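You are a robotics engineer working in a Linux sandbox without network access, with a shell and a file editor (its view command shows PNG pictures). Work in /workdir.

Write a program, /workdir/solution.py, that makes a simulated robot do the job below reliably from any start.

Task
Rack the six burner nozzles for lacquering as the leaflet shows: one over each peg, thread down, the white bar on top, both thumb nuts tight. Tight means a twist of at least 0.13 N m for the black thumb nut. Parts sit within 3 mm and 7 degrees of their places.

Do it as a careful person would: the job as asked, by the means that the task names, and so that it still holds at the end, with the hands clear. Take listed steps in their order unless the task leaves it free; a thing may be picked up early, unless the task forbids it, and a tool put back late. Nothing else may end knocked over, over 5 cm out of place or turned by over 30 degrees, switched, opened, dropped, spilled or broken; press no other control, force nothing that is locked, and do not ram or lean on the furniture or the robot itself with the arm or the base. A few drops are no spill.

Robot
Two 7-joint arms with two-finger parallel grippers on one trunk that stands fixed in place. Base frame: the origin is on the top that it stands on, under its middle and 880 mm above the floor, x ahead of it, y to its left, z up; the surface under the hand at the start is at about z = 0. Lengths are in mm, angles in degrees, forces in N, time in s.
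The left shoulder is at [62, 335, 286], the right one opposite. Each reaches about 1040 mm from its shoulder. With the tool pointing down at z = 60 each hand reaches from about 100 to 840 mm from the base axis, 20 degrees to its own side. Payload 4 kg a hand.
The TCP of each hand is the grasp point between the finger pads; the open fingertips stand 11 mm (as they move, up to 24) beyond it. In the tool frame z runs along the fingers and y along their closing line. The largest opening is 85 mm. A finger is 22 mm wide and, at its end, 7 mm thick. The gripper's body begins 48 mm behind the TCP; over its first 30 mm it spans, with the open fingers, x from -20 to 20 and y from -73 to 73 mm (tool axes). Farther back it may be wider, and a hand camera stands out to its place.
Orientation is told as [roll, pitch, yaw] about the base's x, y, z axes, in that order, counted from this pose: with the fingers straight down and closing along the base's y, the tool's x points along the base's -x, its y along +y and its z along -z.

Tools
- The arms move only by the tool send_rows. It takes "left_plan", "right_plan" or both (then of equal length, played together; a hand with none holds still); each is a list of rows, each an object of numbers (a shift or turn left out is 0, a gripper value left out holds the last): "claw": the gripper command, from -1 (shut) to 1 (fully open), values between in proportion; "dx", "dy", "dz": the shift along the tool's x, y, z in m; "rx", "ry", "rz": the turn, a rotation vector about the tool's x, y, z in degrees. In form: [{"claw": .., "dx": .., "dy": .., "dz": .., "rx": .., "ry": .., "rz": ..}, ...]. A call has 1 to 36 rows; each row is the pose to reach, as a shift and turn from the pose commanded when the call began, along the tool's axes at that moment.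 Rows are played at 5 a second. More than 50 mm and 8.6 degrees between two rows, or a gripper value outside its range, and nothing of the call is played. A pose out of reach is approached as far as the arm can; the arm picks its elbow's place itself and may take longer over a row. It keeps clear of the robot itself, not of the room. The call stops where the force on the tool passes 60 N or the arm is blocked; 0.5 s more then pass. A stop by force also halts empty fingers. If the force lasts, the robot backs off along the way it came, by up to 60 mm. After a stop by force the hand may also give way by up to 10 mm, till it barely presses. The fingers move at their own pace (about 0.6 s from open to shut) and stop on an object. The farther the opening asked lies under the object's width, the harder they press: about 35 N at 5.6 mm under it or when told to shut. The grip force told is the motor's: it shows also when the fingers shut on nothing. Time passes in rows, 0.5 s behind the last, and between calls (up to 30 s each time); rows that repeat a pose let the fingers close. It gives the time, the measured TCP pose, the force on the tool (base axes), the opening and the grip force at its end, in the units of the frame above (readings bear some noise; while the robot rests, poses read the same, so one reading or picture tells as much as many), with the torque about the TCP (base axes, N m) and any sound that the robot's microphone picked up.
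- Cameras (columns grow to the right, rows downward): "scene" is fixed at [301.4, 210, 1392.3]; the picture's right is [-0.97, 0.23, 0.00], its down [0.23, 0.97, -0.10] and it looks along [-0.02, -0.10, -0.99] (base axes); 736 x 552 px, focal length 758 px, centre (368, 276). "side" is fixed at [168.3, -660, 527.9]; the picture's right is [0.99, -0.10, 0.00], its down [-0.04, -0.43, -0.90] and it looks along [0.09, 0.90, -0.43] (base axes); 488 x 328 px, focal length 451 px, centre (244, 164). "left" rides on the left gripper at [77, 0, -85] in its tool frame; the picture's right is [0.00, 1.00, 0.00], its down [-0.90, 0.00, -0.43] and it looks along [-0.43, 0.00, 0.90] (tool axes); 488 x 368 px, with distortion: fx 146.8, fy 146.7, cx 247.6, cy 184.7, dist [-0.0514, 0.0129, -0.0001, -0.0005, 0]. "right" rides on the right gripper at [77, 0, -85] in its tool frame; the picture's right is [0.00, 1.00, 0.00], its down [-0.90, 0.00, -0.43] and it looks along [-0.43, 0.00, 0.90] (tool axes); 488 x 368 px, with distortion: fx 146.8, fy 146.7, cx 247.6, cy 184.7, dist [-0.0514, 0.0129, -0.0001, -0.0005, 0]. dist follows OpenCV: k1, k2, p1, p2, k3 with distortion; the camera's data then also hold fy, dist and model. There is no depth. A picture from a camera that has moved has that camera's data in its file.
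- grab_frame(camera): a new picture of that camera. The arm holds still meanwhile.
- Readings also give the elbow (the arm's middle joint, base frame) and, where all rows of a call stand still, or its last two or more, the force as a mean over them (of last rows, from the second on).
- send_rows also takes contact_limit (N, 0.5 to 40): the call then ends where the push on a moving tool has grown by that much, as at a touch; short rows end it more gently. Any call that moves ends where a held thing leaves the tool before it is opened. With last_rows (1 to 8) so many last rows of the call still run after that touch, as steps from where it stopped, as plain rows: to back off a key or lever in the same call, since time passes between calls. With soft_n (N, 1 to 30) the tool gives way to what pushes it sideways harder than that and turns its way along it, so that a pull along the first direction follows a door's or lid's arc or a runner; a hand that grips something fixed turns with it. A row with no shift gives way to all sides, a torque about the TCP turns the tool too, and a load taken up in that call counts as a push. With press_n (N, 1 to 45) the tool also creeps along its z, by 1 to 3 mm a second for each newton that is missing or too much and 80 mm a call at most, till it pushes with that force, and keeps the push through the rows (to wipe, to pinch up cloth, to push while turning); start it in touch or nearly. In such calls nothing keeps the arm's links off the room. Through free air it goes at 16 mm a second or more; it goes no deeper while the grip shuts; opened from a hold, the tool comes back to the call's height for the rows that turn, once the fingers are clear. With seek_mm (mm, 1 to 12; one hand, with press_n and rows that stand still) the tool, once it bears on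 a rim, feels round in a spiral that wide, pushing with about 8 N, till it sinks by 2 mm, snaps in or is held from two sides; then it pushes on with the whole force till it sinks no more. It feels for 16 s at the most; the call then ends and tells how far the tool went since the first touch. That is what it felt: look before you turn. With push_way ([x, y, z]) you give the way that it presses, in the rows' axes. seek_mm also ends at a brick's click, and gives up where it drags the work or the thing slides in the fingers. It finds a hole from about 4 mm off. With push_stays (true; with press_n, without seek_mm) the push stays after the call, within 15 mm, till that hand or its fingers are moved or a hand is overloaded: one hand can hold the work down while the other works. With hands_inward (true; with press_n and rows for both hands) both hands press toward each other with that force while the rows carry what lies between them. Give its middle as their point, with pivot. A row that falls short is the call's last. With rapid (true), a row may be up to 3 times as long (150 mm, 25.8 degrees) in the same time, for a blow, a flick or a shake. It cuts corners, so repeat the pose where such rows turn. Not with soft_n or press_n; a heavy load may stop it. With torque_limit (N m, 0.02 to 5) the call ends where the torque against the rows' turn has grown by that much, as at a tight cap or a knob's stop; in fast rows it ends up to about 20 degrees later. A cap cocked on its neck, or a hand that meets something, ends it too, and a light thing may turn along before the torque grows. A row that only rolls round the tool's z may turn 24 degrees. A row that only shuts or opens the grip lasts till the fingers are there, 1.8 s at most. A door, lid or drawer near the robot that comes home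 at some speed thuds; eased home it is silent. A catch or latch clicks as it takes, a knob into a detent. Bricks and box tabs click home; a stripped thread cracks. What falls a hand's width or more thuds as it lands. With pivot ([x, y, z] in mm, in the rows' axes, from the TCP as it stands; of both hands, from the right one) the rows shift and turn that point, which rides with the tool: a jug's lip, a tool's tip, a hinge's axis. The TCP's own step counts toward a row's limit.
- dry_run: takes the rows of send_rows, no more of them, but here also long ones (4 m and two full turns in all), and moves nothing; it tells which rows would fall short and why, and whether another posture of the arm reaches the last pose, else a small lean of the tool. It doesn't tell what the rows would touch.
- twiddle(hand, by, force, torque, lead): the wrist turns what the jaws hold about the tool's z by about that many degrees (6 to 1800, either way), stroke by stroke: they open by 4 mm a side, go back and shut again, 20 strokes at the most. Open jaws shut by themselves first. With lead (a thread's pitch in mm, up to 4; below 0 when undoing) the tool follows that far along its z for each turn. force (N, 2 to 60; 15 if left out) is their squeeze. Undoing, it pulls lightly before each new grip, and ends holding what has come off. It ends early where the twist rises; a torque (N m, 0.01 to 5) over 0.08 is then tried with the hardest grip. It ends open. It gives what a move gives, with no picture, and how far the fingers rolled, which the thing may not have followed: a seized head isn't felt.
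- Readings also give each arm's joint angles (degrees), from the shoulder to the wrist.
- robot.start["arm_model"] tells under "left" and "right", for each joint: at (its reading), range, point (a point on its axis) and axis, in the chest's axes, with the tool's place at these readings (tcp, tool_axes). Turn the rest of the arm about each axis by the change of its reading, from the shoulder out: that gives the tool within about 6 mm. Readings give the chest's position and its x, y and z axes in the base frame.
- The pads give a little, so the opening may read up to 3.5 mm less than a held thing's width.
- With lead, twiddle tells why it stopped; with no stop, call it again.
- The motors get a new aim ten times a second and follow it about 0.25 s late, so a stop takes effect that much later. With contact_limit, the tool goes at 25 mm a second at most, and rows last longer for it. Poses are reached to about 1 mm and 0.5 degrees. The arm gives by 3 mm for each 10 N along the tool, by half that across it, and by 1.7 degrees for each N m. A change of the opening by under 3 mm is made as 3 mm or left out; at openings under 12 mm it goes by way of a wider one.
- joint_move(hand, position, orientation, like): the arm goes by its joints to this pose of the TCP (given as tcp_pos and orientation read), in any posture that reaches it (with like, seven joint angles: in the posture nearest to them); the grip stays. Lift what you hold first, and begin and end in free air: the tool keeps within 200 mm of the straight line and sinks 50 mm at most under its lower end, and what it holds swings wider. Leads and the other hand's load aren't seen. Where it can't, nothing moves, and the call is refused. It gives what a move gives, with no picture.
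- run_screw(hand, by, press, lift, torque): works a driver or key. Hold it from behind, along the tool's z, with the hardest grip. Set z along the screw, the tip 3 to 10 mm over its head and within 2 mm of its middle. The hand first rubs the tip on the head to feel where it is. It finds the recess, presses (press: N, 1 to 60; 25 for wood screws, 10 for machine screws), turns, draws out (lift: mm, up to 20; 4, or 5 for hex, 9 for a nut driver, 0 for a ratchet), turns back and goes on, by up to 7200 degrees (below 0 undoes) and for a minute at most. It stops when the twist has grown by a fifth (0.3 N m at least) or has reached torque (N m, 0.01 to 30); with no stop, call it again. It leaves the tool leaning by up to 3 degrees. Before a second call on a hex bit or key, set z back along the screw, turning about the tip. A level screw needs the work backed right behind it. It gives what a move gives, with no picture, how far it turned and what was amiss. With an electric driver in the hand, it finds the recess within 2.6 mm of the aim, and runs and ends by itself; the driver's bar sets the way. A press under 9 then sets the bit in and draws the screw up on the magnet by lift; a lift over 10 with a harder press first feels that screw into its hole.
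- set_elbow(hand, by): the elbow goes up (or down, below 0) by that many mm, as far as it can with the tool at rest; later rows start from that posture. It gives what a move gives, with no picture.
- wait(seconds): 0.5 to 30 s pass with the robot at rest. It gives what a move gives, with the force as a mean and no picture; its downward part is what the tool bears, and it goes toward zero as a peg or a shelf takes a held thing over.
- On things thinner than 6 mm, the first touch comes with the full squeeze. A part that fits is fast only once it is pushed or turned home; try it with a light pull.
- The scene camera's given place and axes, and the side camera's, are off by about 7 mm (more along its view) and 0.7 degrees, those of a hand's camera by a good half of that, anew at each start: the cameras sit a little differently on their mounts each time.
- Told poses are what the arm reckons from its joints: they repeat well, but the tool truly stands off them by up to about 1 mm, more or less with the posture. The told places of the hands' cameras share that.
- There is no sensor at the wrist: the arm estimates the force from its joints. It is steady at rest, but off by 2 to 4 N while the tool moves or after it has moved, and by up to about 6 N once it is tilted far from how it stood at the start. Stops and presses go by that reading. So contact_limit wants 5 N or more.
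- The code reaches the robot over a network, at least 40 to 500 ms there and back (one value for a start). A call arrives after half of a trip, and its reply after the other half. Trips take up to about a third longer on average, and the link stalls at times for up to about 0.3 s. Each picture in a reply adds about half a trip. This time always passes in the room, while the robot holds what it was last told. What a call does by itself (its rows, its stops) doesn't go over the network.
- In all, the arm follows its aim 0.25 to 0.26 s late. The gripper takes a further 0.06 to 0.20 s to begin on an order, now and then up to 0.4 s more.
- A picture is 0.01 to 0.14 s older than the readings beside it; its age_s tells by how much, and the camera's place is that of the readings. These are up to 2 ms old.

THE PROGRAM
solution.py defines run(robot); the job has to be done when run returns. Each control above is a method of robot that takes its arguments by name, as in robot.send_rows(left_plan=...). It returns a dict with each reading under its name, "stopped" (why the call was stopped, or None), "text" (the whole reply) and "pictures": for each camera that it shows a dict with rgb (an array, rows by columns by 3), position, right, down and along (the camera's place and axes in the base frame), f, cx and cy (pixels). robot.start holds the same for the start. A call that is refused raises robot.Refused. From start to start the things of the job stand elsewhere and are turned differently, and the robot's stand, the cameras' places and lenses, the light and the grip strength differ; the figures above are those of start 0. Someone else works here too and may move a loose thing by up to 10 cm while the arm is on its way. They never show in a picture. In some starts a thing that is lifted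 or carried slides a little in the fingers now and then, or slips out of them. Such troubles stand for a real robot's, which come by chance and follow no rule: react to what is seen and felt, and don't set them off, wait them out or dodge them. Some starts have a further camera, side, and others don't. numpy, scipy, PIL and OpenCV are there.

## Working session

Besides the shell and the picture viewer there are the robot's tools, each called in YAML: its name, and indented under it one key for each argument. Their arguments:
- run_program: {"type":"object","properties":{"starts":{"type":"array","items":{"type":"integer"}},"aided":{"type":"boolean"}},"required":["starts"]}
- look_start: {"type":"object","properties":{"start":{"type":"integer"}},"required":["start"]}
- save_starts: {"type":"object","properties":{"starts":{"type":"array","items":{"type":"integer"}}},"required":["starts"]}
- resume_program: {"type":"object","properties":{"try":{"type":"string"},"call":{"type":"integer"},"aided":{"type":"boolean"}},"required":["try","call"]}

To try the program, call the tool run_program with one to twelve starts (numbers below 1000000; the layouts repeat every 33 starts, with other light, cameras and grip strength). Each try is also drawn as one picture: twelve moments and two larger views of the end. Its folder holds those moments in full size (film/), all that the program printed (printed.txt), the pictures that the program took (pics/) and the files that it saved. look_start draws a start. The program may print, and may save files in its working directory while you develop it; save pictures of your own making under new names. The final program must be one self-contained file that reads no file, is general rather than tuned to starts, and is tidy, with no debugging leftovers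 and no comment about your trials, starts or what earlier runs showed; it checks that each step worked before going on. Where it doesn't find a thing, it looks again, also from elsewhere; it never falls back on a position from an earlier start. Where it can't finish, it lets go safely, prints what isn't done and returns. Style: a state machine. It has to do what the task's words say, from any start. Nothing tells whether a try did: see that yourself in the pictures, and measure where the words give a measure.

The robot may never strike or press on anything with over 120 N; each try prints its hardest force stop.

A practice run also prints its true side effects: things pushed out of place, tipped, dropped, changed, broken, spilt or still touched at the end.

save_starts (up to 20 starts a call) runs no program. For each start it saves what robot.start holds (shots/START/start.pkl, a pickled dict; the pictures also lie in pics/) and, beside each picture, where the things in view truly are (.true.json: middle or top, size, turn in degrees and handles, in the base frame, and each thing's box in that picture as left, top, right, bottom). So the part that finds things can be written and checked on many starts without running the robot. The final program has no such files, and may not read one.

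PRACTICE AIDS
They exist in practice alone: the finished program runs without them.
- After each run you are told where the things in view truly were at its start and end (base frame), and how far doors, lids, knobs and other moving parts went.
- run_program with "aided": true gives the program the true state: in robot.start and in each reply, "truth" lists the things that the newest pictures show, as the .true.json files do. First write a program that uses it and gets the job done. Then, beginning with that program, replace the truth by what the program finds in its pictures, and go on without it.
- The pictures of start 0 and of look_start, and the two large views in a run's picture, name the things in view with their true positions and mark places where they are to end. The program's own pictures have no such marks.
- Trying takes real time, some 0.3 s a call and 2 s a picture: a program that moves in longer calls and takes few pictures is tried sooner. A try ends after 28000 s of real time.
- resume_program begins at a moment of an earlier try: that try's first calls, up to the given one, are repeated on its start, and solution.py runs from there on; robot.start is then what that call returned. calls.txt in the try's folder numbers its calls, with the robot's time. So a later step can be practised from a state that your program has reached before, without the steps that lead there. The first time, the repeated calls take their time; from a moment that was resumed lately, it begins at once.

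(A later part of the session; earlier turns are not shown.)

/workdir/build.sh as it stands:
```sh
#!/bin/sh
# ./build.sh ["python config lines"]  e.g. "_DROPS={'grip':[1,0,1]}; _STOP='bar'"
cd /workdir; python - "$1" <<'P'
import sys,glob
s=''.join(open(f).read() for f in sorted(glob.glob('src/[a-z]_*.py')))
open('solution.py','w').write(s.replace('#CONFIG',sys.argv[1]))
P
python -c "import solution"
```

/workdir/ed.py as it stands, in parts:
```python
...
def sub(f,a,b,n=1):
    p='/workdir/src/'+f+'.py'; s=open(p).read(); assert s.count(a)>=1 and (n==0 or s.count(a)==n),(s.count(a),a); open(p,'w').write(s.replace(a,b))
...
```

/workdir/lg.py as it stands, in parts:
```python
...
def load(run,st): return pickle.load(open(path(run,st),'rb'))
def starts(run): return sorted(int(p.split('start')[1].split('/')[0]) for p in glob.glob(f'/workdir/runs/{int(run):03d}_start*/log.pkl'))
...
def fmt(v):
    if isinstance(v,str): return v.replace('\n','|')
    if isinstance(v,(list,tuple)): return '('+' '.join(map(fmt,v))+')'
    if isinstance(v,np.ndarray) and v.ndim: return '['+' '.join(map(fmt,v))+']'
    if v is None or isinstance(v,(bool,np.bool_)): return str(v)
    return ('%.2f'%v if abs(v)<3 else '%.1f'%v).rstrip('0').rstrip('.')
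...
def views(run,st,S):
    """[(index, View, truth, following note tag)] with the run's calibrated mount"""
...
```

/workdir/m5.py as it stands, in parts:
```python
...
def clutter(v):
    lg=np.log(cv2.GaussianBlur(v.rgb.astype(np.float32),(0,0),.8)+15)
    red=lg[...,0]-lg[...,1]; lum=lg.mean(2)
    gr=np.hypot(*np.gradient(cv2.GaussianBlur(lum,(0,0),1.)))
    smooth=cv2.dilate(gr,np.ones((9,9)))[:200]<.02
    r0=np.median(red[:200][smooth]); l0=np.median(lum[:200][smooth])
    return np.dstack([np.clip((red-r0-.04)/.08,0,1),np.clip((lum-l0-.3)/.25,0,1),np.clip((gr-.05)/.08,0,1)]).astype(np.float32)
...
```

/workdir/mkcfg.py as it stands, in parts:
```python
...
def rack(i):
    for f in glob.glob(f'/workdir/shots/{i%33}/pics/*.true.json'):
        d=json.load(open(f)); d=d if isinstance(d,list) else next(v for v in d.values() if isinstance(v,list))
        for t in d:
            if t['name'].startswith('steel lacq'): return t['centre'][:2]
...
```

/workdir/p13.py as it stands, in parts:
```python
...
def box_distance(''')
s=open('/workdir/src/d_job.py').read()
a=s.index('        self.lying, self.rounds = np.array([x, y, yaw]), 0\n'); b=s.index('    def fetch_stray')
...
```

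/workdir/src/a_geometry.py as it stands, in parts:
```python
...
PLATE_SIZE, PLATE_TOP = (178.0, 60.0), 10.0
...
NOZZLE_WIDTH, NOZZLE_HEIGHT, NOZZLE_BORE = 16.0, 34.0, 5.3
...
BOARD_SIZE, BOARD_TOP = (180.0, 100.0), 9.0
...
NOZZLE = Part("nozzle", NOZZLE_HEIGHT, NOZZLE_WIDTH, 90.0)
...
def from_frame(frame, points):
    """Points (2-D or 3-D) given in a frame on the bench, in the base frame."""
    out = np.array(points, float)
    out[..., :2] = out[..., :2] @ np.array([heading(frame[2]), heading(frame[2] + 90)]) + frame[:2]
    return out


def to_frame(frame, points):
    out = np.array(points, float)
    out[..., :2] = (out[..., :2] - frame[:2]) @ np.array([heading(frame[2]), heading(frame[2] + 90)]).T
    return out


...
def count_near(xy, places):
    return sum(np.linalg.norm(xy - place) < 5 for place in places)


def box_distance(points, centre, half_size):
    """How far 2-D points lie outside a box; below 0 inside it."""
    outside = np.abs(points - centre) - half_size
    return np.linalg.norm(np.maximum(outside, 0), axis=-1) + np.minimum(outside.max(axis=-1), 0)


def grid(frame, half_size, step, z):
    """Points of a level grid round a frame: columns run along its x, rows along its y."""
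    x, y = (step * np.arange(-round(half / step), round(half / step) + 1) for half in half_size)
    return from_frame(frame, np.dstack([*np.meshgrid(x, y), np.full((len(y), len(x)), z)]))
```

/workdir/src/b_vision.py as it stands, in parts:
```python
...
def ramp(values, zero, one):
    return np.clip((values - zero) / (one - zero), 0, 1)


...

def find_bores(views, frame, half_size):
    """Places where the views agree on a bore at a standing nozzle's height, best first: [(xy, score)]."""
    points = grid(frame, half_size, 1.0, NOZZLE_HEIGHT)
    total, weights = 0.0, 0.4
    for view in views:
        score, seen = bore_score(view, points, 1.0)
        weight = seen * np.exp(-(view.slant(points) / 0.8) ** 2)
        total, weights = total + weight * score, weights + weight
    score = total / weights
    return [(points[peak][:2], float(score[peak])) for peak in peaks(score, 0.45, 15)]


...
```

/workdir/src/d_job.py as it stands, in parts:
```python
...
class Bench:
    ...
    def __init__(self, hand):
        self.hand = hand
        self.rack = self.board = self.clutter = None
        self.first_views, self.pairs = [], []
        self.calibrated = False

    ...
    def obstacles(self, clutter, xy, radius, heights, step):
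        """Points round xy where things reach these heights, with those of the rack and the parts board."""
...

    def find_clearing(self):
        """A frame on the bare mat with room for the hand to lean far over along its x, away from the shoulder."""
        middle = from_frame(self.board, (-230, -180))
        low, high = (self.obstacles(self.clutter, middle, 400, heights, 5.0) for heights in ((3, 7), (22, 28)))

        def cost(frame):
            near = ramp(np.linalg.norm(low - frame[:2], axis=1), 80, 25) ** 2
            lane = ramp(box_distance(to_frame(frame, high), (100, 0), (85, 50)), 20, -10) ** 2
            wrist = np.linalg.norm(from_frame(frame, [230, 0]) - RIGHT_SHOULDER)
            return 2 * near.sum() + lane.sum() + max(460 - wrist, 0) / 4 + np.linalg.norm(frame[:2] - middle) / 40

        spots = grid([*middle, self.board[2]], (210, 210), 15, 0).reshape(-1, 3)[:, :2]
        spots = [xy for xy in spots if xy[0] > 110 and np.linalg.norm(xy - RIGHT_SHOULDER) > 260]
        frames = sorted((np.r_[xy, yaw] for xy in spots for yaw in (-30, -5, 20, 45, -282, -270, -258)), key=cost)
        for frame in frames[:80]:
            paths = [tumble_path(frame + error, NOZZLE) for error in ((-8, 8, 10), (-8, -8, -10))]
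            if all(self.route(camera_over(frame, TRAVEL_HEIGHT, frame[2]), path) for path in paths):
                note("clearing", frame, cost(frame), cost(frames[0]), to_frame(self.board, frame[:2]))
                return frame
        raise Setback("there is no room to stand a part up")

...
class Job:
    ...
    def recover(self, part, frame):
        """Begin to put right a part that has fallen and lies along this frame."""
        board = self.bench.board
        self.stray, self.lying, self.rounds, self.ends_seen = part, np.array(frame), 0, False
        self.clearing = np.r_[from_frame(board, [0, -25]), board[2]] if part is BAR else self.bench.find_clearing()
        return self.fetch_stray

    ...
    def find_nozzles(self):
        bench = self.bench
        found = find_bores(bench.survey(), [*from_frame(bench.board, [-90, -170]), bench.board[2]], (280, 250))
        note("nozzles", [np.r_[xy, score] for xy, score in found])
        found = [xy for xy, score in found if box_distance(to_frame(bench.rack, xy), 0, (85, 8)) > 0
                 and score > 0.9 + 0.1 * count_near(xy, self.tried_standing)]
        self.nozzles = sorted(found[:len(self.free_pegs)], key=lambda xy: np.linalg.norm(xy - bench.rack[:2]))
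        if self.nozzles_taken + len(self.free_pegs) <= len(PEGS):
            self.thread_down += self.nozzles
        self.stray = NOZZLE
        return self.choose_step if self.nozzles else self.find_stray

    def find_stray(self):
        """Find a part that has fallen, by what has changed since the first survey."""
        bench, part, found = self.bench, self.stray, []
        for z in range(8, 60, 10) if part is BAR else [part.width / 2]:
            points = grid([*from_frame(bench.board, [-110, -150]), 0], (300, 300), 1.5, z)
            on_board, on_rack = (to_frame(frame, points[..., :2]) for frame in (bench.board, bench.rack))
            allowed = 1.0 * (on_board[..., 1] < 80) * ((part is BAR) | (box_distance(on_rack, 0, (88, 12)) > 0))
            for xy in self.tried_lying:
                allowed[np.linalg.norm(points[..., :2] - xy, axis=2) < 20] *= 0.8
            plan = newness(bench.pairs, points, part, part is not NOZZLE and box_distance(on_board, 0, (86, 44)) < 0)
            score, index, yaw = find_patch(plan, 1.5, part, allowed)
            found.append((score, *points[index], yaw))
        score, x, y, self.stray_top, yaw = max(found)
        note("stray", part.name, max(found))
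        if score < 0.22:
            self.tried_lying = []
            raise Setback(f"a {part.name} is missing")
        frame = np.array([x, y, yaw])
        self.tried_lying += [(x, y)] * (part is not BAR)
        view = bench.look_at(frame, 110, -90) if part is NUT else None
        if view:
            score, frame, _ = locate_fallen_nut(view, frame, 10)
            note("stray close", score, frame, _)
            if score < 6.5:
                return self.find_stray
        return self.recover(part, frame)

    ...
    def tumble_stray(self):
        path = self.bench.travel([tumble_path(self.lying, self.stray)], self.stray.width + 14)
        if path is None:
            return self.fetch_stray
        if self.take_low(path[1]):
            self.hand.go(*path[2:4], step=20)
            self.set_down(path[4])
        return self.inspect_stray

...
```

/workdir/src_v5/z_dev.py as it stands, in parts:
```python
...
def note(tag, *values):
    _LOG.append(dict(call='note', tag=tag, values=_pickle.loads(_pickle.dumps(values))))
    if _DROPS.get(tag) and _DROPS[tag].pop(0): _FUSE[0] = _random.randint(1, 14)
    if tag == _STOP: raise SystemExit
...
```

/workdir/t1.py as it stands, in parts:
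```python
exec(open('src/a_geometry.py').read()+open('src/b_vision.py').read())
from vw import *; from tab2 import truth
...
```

```bash
cd /workdir && cp -r src src_v6 && cat ed.py mkcfg.py sm.py s14.py && cat > p14.py <<'E'
from ed import *
D='src/d_job.py'; V='src/b_vision.py'
sub(D,'''        self.first_views, self.pairs = [], []
''','''        self.first_views, self.pairs, self.awkward_yaws = [], [], []
''')
sub(D,'''    def find_clearing(self):
        """A frame on the bare mat with room for the hand to lean far over along its x, away from the shoulder."""
        middle = from_frame(self.board, (-230, -180))
        low, high = (self.obstacles(self.clutter, middle, 400, heights, 5.0) for heights in ((3, 7), (22, 28)))
''','''    def find_clearing(self, stray):
        """A frame on the bare mat with room for the hand to lean far over along its x, away from the shoulder."""
        middle = from_frame(self.board, (-230, -180))
        low, high = (self.obstacles(self.clutter, middle, 400, heights, 5.0) for heights in ((3, 7), (22, 28)))
        low = low[np.linalg.norm(low - stray[:2], axis=1) > 22]
''')
sub(D,'''            near = ramp(np.linalg.norm(low - frame[:2], axis=1), 80, 25) ** 2
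''','''            gaps = np.linalg.norm(low - frame[:2], axis=1)
            near = 2 * ramp(gaps, 80, 25) ** 2 + 10 * ramp(gaps, 50, 30)
''')
sub(D,'''            return 2 * near.sum() + lane.sum() + max(460 - wrist, 0) / 4 + np.linalg.norm(frame[:2] - middle) / 40
''','''            awkward = max(460 - wrist, 0) / 4 + 20 * self.awkward_yaws.count(frame[2])
            return near.sum() + lane.sum() + awkward + np.linalg.norm(frame[:2] - middle) / 40
''')
sub(D,'(-30, -5, 20, 45, -282, -270, -258)','(-30, -5, 20, 45, -282, -270)')
sub(D,'else self.bench.find_clearing()','else self.bench.find_clearing(self.lying)')
sub(D,'''        if path is None:
            return self.fetch_stray
''','''        if path is None:
            self.bench.awkward_yaws.append(self.clearing[2])
            self.clearing = self.bench.find_clearing(self.lying)
            return self.fetch_stray
''')
sub(D,'''        if score < 0.22:
''','''        if score < (0.3 if part is NOZZLE else 0.22):
''')
sub(V,'''def find_bores(views, frame, half_size):
    """Places where the views agree on a bore at a standing nozzle's height, best first: [(xy, score)]."""
    points = grid(frame, half_size, 1.0, NOZZLE_HEIGHT)
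''','''def find_bores(views, frame, half_size, floor):
    """Places where the views agree on the bore of a nozzle that stands on this floor, best first: [(xy, score)]."""
    points = grid(frame, half_size, 1.0, floor + NOZZLE_HEIGHT)
''')
sub(D,'''bench.board[2]], (280, 250))''','''bench.board[2]], (280, 250), 0)''')
sub(D,'''        self.stray = NOZZLE
        return self.choose_step if self.nozzles else self.find_stray
''','''        return self.choose_step if self.nozzles else self.find_perched_nozzle

    def find_perched_nozzle(self):
        """A nozzle that fell may have come to stand on the rack's plate or on the parts board."""
        bench = self.bench
        for frame, size, floor in ((bench.rack, PLATE_SIZE, PLATE_TOP), (bench.board, BOARD_SIZE, BOARD_TOP)):
            for xy, score in find_bores(bench.clutter.views, frame, np.divide(size, 2) + 10, floor):
                note("perched", to_frame(frame, xy), score)
                if score > 1.0 and box_distance(to_frame(bench.rack, xy), 0, (60, 4)) > 0 and not count_near(xy, self.tried_lying):
                    self.tried_lying.append(xy)
                    return self.recover(NOZZLE, [*xy, bench.rack[2] + 90])
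        self.stray = NOZZLE
        return self.find_stray
''')
E
python p14.py && ./build.sh; cat lg.py | head -40; cat e10.py
```

```text
import re
def sub(f,a,b,n=1):
    p='/workdir/src/'+f+'.py'; s=open(p).read(); assert s.count(a)>=1 and (n==0 or s.count(a)==n),(s.count(a),a); open(p,'w').write(s.replace(a,b))
def setdef(f,name,new):
    """replace a function or method (by name) with new text"""
    p='/workdir/src/'+f+'.py'; L=open(p).read().split('\n')
    I=[i for i,l in enumerate(L) if re.match(r'\s*(def|class) '+name+r'\b',l)]; assert len(I)==1,(name,I); i=I[0]; ind=len(L[i])-len(L[i].lstrip()); j=i+1
    while j<len(L) and (not L[j].strip() or len(L[j])-len(L[j].lstrip())>ind): j+=1
    while not L[j-1].strip(): j-=1
    open(p,'w').write('\n'.join(L[:i]+(new.strip('\n').split('\n') if new else [])+L[j+(0 if new else 1 if ind else 2):]))
# python mkcfg.py "nz:7,8 bn:15,19" -> config choosing a scenario by the rack's place
import sys,glob,json,subprocess
def rack(i):
    for f in glob.glob(f'/workdir/shots/{i%33}/pics/*.true.json'):
        d=json.load(open(f)); d=d if isinstance(d,list) else next(v for v in d.values() if isinstance(v,list))
        for t in d:
            if t['name'].startswith('steel lacq'): return t['centre'][:2]
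T=[(rack(int(s)),g.split(':')[0]) for g in sys.argv[1].split() for s in g.split(':')[1].split(',')]
cfg=f'''
_T={T}
_fn=Job.find_nozzles
def _f(self):
    global _STOP
    nxt=_fn(self)
    if hasattr(self,'_k'): return nxt
    k=self._k=min(_T,key=lambda t:np.linalg.norm(self.bench.rack[:2]-t[0]))[1]
    if k=='nz': _DROPS['grip']=[0,1,0,1,0,1]; _STOP='bar'
    if k=='dbt': _DROPS['grip']=[0,1,0,1]; _STOP='bar'; self.thread_down.pop(0)
    if k=='all': _DROPS['grip']=_random.sample([0,0,0,0,0,1],6); _DROPS['bar grip']=[1]; _DROPS['nut grip']=_random.sample([0,1],2); self.turned=dict.fromkeys(STUDS,2100.); _STOP='straddle'
    if k in('bn','n','b'):
        self.free_pegs=[]; Job.check_rack=lambda s:(s.bench.measure_rack(),s.choose_step)[1]
        _DROPS['bar grip']={{'bn':[1],'b':[1,1],'n':[]}}[k]; _DROPS['nut grip']=[1,1]; self.turned=dict.fromkeys(STUDS,2100.); _STOP='nuts' if k=='b' else 'straddle'
    return nxt
_f.__name__='find_nozzles'
Job.find_nozzles=_f
'''
print(T); subprocess.run(['/workdir/build.sh',cfg])
# compact per-start summary of a run
import sys,lg,numpy as np
for st in lg.starts(sys.argv[1]):
    L=lg.load(sys.argv[1],st); out=[]
    for e in L:
        t,v=e.get('tag'),e.get('values')
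        if e.get('heard'): out.append('<%s>'%e['heard'])
        if t=='agreement': out.append('cal%d'%v[1])
        if t in('fit','push') and (abs(v[1])>1.5 or t=='push'): out.append('%s:%s%.1f'%(t,v[0][4:7],v[1]))
        if t=='seek': out.append('seek'+lg.fmt(v[1][:3]))
        if t=='nut touch' and abs(v[0])>1: out.append('touch%.1f'%v[0])
        if t=='straddle': out.append('|'+'AB'[int(v[0]<0)])
        if t=='twiddle' and (v[1]>2100 or v[3]): out.append('%d%s'%(v[1]-2100,'!' if v[3] else ''))
        if t=='setback': out.append('['+v[0][:45]+']')
    print(st,' '.join(out))
import lg,sys,numpy as np
# very compact recovery log: one line per search
run=sys.argv[1]; kind=sys.argv[3]; most=int(sys.argv[4]) if len(sys.argv)>4 else 99
for st in sys.argv[2].split(','):
    L=lg.load(run,st); print('==',st,'elbow',min(e['right_elbow'][2] for e in L if 'right_elbow' in e),'resets',sum(e.get('tag')=='posture' for e in L)); T=[]; line=''; n=0; c=(0,0)
    for i,e in enumerate(L):
        if e['call']=='grab_frame': T=[t for t in e.get('truth') or [] if lg.KINDS.get(t['name'])==kind]
        t,v=e.get('tag'),e.get('values')
        near=lambda p:min(T,key=lambda x:np.linalg.norm(np.subtract(x['centre'][:2],p))) if T else dict(centre=[0,0,0],tilt=-1,yaw=0)
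        if t=='stray':
            print(line); n+=1
            if n>most: line=''; break
            x=near(v[1][1:3]); line='%d %s %.2f (%d,%d) true %s t%d'%(i,v[0][:3],*v[1][:3],lg.fmt(np.array(x['centre'])),x['tilt'])
        if t=='clearing': c=v[0][:2]; line+=' C(%d,%d,%d c%d)'%(*v[0],v[1])
        if t=='inspect': x=near(c); line+=' |%d,%d,%d t%d'%(*v[2][:2],(v[2][2]+180)%360-180,x['tilt'])
        if t=='setback': line+=' [%s]'%v[0].split(': ')[-1][:24]
        if t=='low grip' and abs(v[0])>2: line+=' z%d'%v[0]
        if t in('low width','probe'): line+=' %s%.0f'%(t[0],v[0])
        if t=='set down' and abs(v[0][2])>2: line+=' sd%d'%v[0][2]
        if t=='fit': line+=' FIT'
    print(line)
import pickle,sys,glob,numpy as np,cv2
np.set_printoptions(suppress=True,linewidth=250,precision=2)
def path(run,st): return glob.glob(f'/workdir/runs/{int(run):03d}_start{st}/log.pkl')[0]
def load(run,st): return pickle.load(open(path(run,st),'rb'))
def starts(run): return sorted(int(p.split('start')[1].split('/')[0]) for p in glob.glob(f'/workdir/runs/{int(run):03d}_start*/log.pkl'))
def pic(e):
    p=next(iter(e['pictures'].values())); return dict(p,rgb=cv2.imdecode(p['rgb'],1))
def fmt(v):
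    if isinstance(v,str): return v.replace('\n','|')
    if isinstance(v,(list,tuple)): return '('+' '.join(map(fmt,v))+')'
    if isinstance(v,np.ndarray) and v.ndim: return '['+' '.join(map(fmt,v))+']'
    if v is None or isinstance(v,(bool,np.bool_)): return str(v)
    return ('%.2f'%v if abs(v)<3 else '%.1f'%v).rstrip('0').rstrip('.')
KINDS={'burner nozzle':'nz','steel lacquering rack':'rack','white keeper bar':'bar','black thumb nut':'nut'}
def held(e,tcp):
    out=[]
    for t in e.get('truth') or []:
        if t['name'] in KINDS and (np.linalg.norm(np.array(t['centre'])-tcp)<45 or t['tilt']>3): out.append('%s%s y%d t%d'%(KINDS[t['name']],fmt(np.array(t['centre'])-tcp),t['yaw'],t['tilt']))
    return ' '.join(out)
def show(run,st,tags=None,lo=0,hi=10**9):
    tcp=None
    for i,e in enumerate(load(run,st)):
        if 'right_tcp_pos' in e: tcp=np.array(e['right_tcp_pos']); clock=e['clock']
        if not lo<=i<=hi: continue
        if e['call']=='note':
            if (not tags and e['tag'] not in ('shade','twiddle')) or any(e['tag'].startswith(t) for t in tags or []): print(i,'%.0fs'%clock,e['tag'],*map(fmt,e['values']))
        elif e['call']=='grab_frame':
            if (not tags or 'pic' in tags) and held(e,tcp): print(i,'  pic',held(e,tcp))
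        elif e.get('stopped') and (not tags or 'stop' in tags): print(i,'  STOP',e['stopped'][:70],fmt(tcp))
if __name__=='__main__':
    a=sys.argv
    for st in (starts(a[1]) if a[2]=='all' else a[2].split(',')):
        print('==',st); show(a[1],st,a[3].split(',') if len(a)>3 and a[3] else None,*map(int,a[4:6]))
def views(run,st,S):
    """[(index, View, truth, following note tag)] with the run's calibrated mount"""
    L=load(run,st); m=[e['values'][0] for e in L if e.get('tag')=='mount']; m=m[0] if m else np.zeros(6); out=[]
    h=S.Hand.__new__(S.Hand); h.aim=np.array([0,0,0,-110.,0,0])
    for i,e in enumerate(L):
        if 'right_tcp_pos' in e: h.reply=e
        if e['call']=='grab_frame':
import lg,solution as S,numpy as np,vw,cv2,sys,time
from multiprocessing import Pool
def go(a):
    run,st=a; L=lg.load(run,st); V=lg.views(run,st,S)
    i0=next(i for i,e in enumerate(L) if e.get('tag')=='board'); f0=max(i for i,e in enumerate(L[:i0]) if e.get('tag')=='find board')
    b=S.Bench(None); b.clutter=S.Clutter([v for v in V if f0<v.i<i0]); b.board=L[i0]['values'][0]; b.rack=[e for e in L[:i0] if e.get('tag')=='rack'][-1]['values'][0]
    b.route=lambda g,p:b.intrusion([g,*p])==0
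    t=time.time(); f=b.find_clearing(); t=time.time()-t; c=S._LOG[-1]['values'][1]
    mid=S.from_frame(b.board,(-230,-180)); im=np.full((300,260,3),40,np.uint8); px=lambda p:(int(p[0]/2+10),int(160-p[1]/2))
    for h,col in(((3,7),(90,90,200)),((22,28),(230,90,60))):
        for p in b.obstacles(b.clutter,mid,400,h,5.): cv2.circle(im,px(p),1,col,-1)
    cv2.polylines(im,[np.array([px(p) for p in S.from_frame(f,[(15,50),(185,50),(185,-50),(15,-50)])])],True,(0,255,0)); cv2.circle(im,px(f),10,(255,255,255)); cv2.circle(im,px((0,0)),3,(255,255,0))
    return im,'%d %d,%d,%d c%d %.1fs'%(st,*f,c,t)
A={s:(r,s) for r in (27,28,29,30) for s in lg.starts(r)}
with Pool(2) as P: R=P.map(go,list(A.values())[:24])
vw.sheet([r[0] for r in R],6,'a',1,[r[1] for r in R])Traceback (most recent call last):
  File "/workdir/p14.py", line 3, in <module>
    sub(D,'''        self.first_views, self.pairs = [], []
    ~~~^^^^^^^^^^^^^^^^^^^^^^^^^^^^^^^^^^^^^^^^^^^^^^^^^^^
    ''','''        self.first_views, self.pairs, self.awkward_yaws = [], [], []
    ^^^^^^^^^^^^^^^^^^^^^^^^^^^^^^^^^^^^^^^^^^^^^^^^^^^^^^^^^^^^^^^^^^^^^^^^^^^
    ''')
    ^^^^
  File "/workdir/ed.py", line 3, in sub
    p='/workdir/src/'+f+'.py'; s=open(p).read(); assert s.count(a)>=1 and (n==0 or s.count(a)==n),(s.count(a),a); open(p,'w').write(s.replace(a,b))
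                                 ~~~~^^^
FileNotFoundError: [Errno 2] No such file or directory: '/workdir/src/src/d_job.py.py'
```

```bash
cd /workdir && sed -i "s#D='src/d_job.py'; V='src/b_vision.py'#D='d_job'; V='b_vision'#" p14.py && python p14.py && ./build.sh
cat > e11.py <<'E'
import lg,solution as S,numpy as np,sys
from multiprocessing import Pool
def go(a):
    run,st=a; L=lg.load(run,st); V=lg.views(run,st,S); out=[]
    for i,e in enumerate(L):
        if e.get('tag')=='pairs':
            n=e['values'][0]; views=[v for v in V if v.i<i][-n:]
            rack=[x for x in L[:i] if x.get('tag')=='rack'][-1]['values'][0]; board=[x for x in L[:i+2] if x.get('tag')=='board'][-1]['values'][0]
            T=[t for v in views for t in (L[v.i].get('truth') or []) if t['name']=='burner nozzle' and t['centre'][2]>22 and abs(S.to_frame(rack,t['centre'][:2])[1])>3]
            r=[(k,S.to_frame(f,xy),s) for k,(f,size,fl) in enumerate(((rack,S.PLATE_SIZE,10),(board,S.BOARD_SIZE,9))) for xy,s in S.find_bores(views,f,np.divide(size,2)+10,fl) if S.box_distance(S.to_frame(rack,xy),0,(60,4))>0 and s>0.6]
            if r or T: out.append((i,r,[S.to_frame(rack,t['centre']) for t in T[:1]]))
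    return st,out
with Pool(2) as P:
    for st,out in P.map(go,[(35,s) for s in lg.starts(35)]): print(st,lg.fmt(out))
E
python e11.py
```

```text
3 ()
6 ((399 ((0 [27 25] 1.36)) ([26.6 24.5 28])) (489 ((0 [27 25] 1.31)) ([26.2 24.5 28])) (851 () ([93.8 -82.8 50])))
7 ()
9 ()
11 ()
13 ()
17 ()
18 ((141 ((0 [61 22] 0.9)) ([60.6 21.2 28])) (308 ((0 [60 22] 0.81)) ([59.9 22.1 28])))
27 ()
28 ((314 () ([101.7 152.7 59])) (476 () ([101 152.7 59])) (679 () ([101.1 152.7 59])) (857 () ([95.3 163.8 59])) (1035 () ([98.2 162.9 59])) (1235 () ([98.2 163.2 59])) (1436 () ([98.3 162.8 59])) (1617 () ([98.2 163.1 59])) (1798 () ([128.1 139.8 59])) (1915 () ([151 114.6 59])) (2012 () ([150.2 114.5 59])) (2149 () ([144.4 115.8 59])) (2236 () ([143.8 115.6 59])) (2336 () ([139.7 114.5 59])) (2499 () ([134.1 116.2 59])) (2584 () ([134.7 116.1 59])) (2701 () ([135 116 59])) (2930 () ([134.9 116.1 59])) (3034 () ([135.8 116 59])) (3135 () ([135.7 115.8 59])))
```

```bash
cd /workdir && python - <<'E'
from ed import *
sub('d_job','if score > 1.0 and box_distance','if score > 0.7 and box_distance')
E
./build.sh
```

```text
(no output)
```

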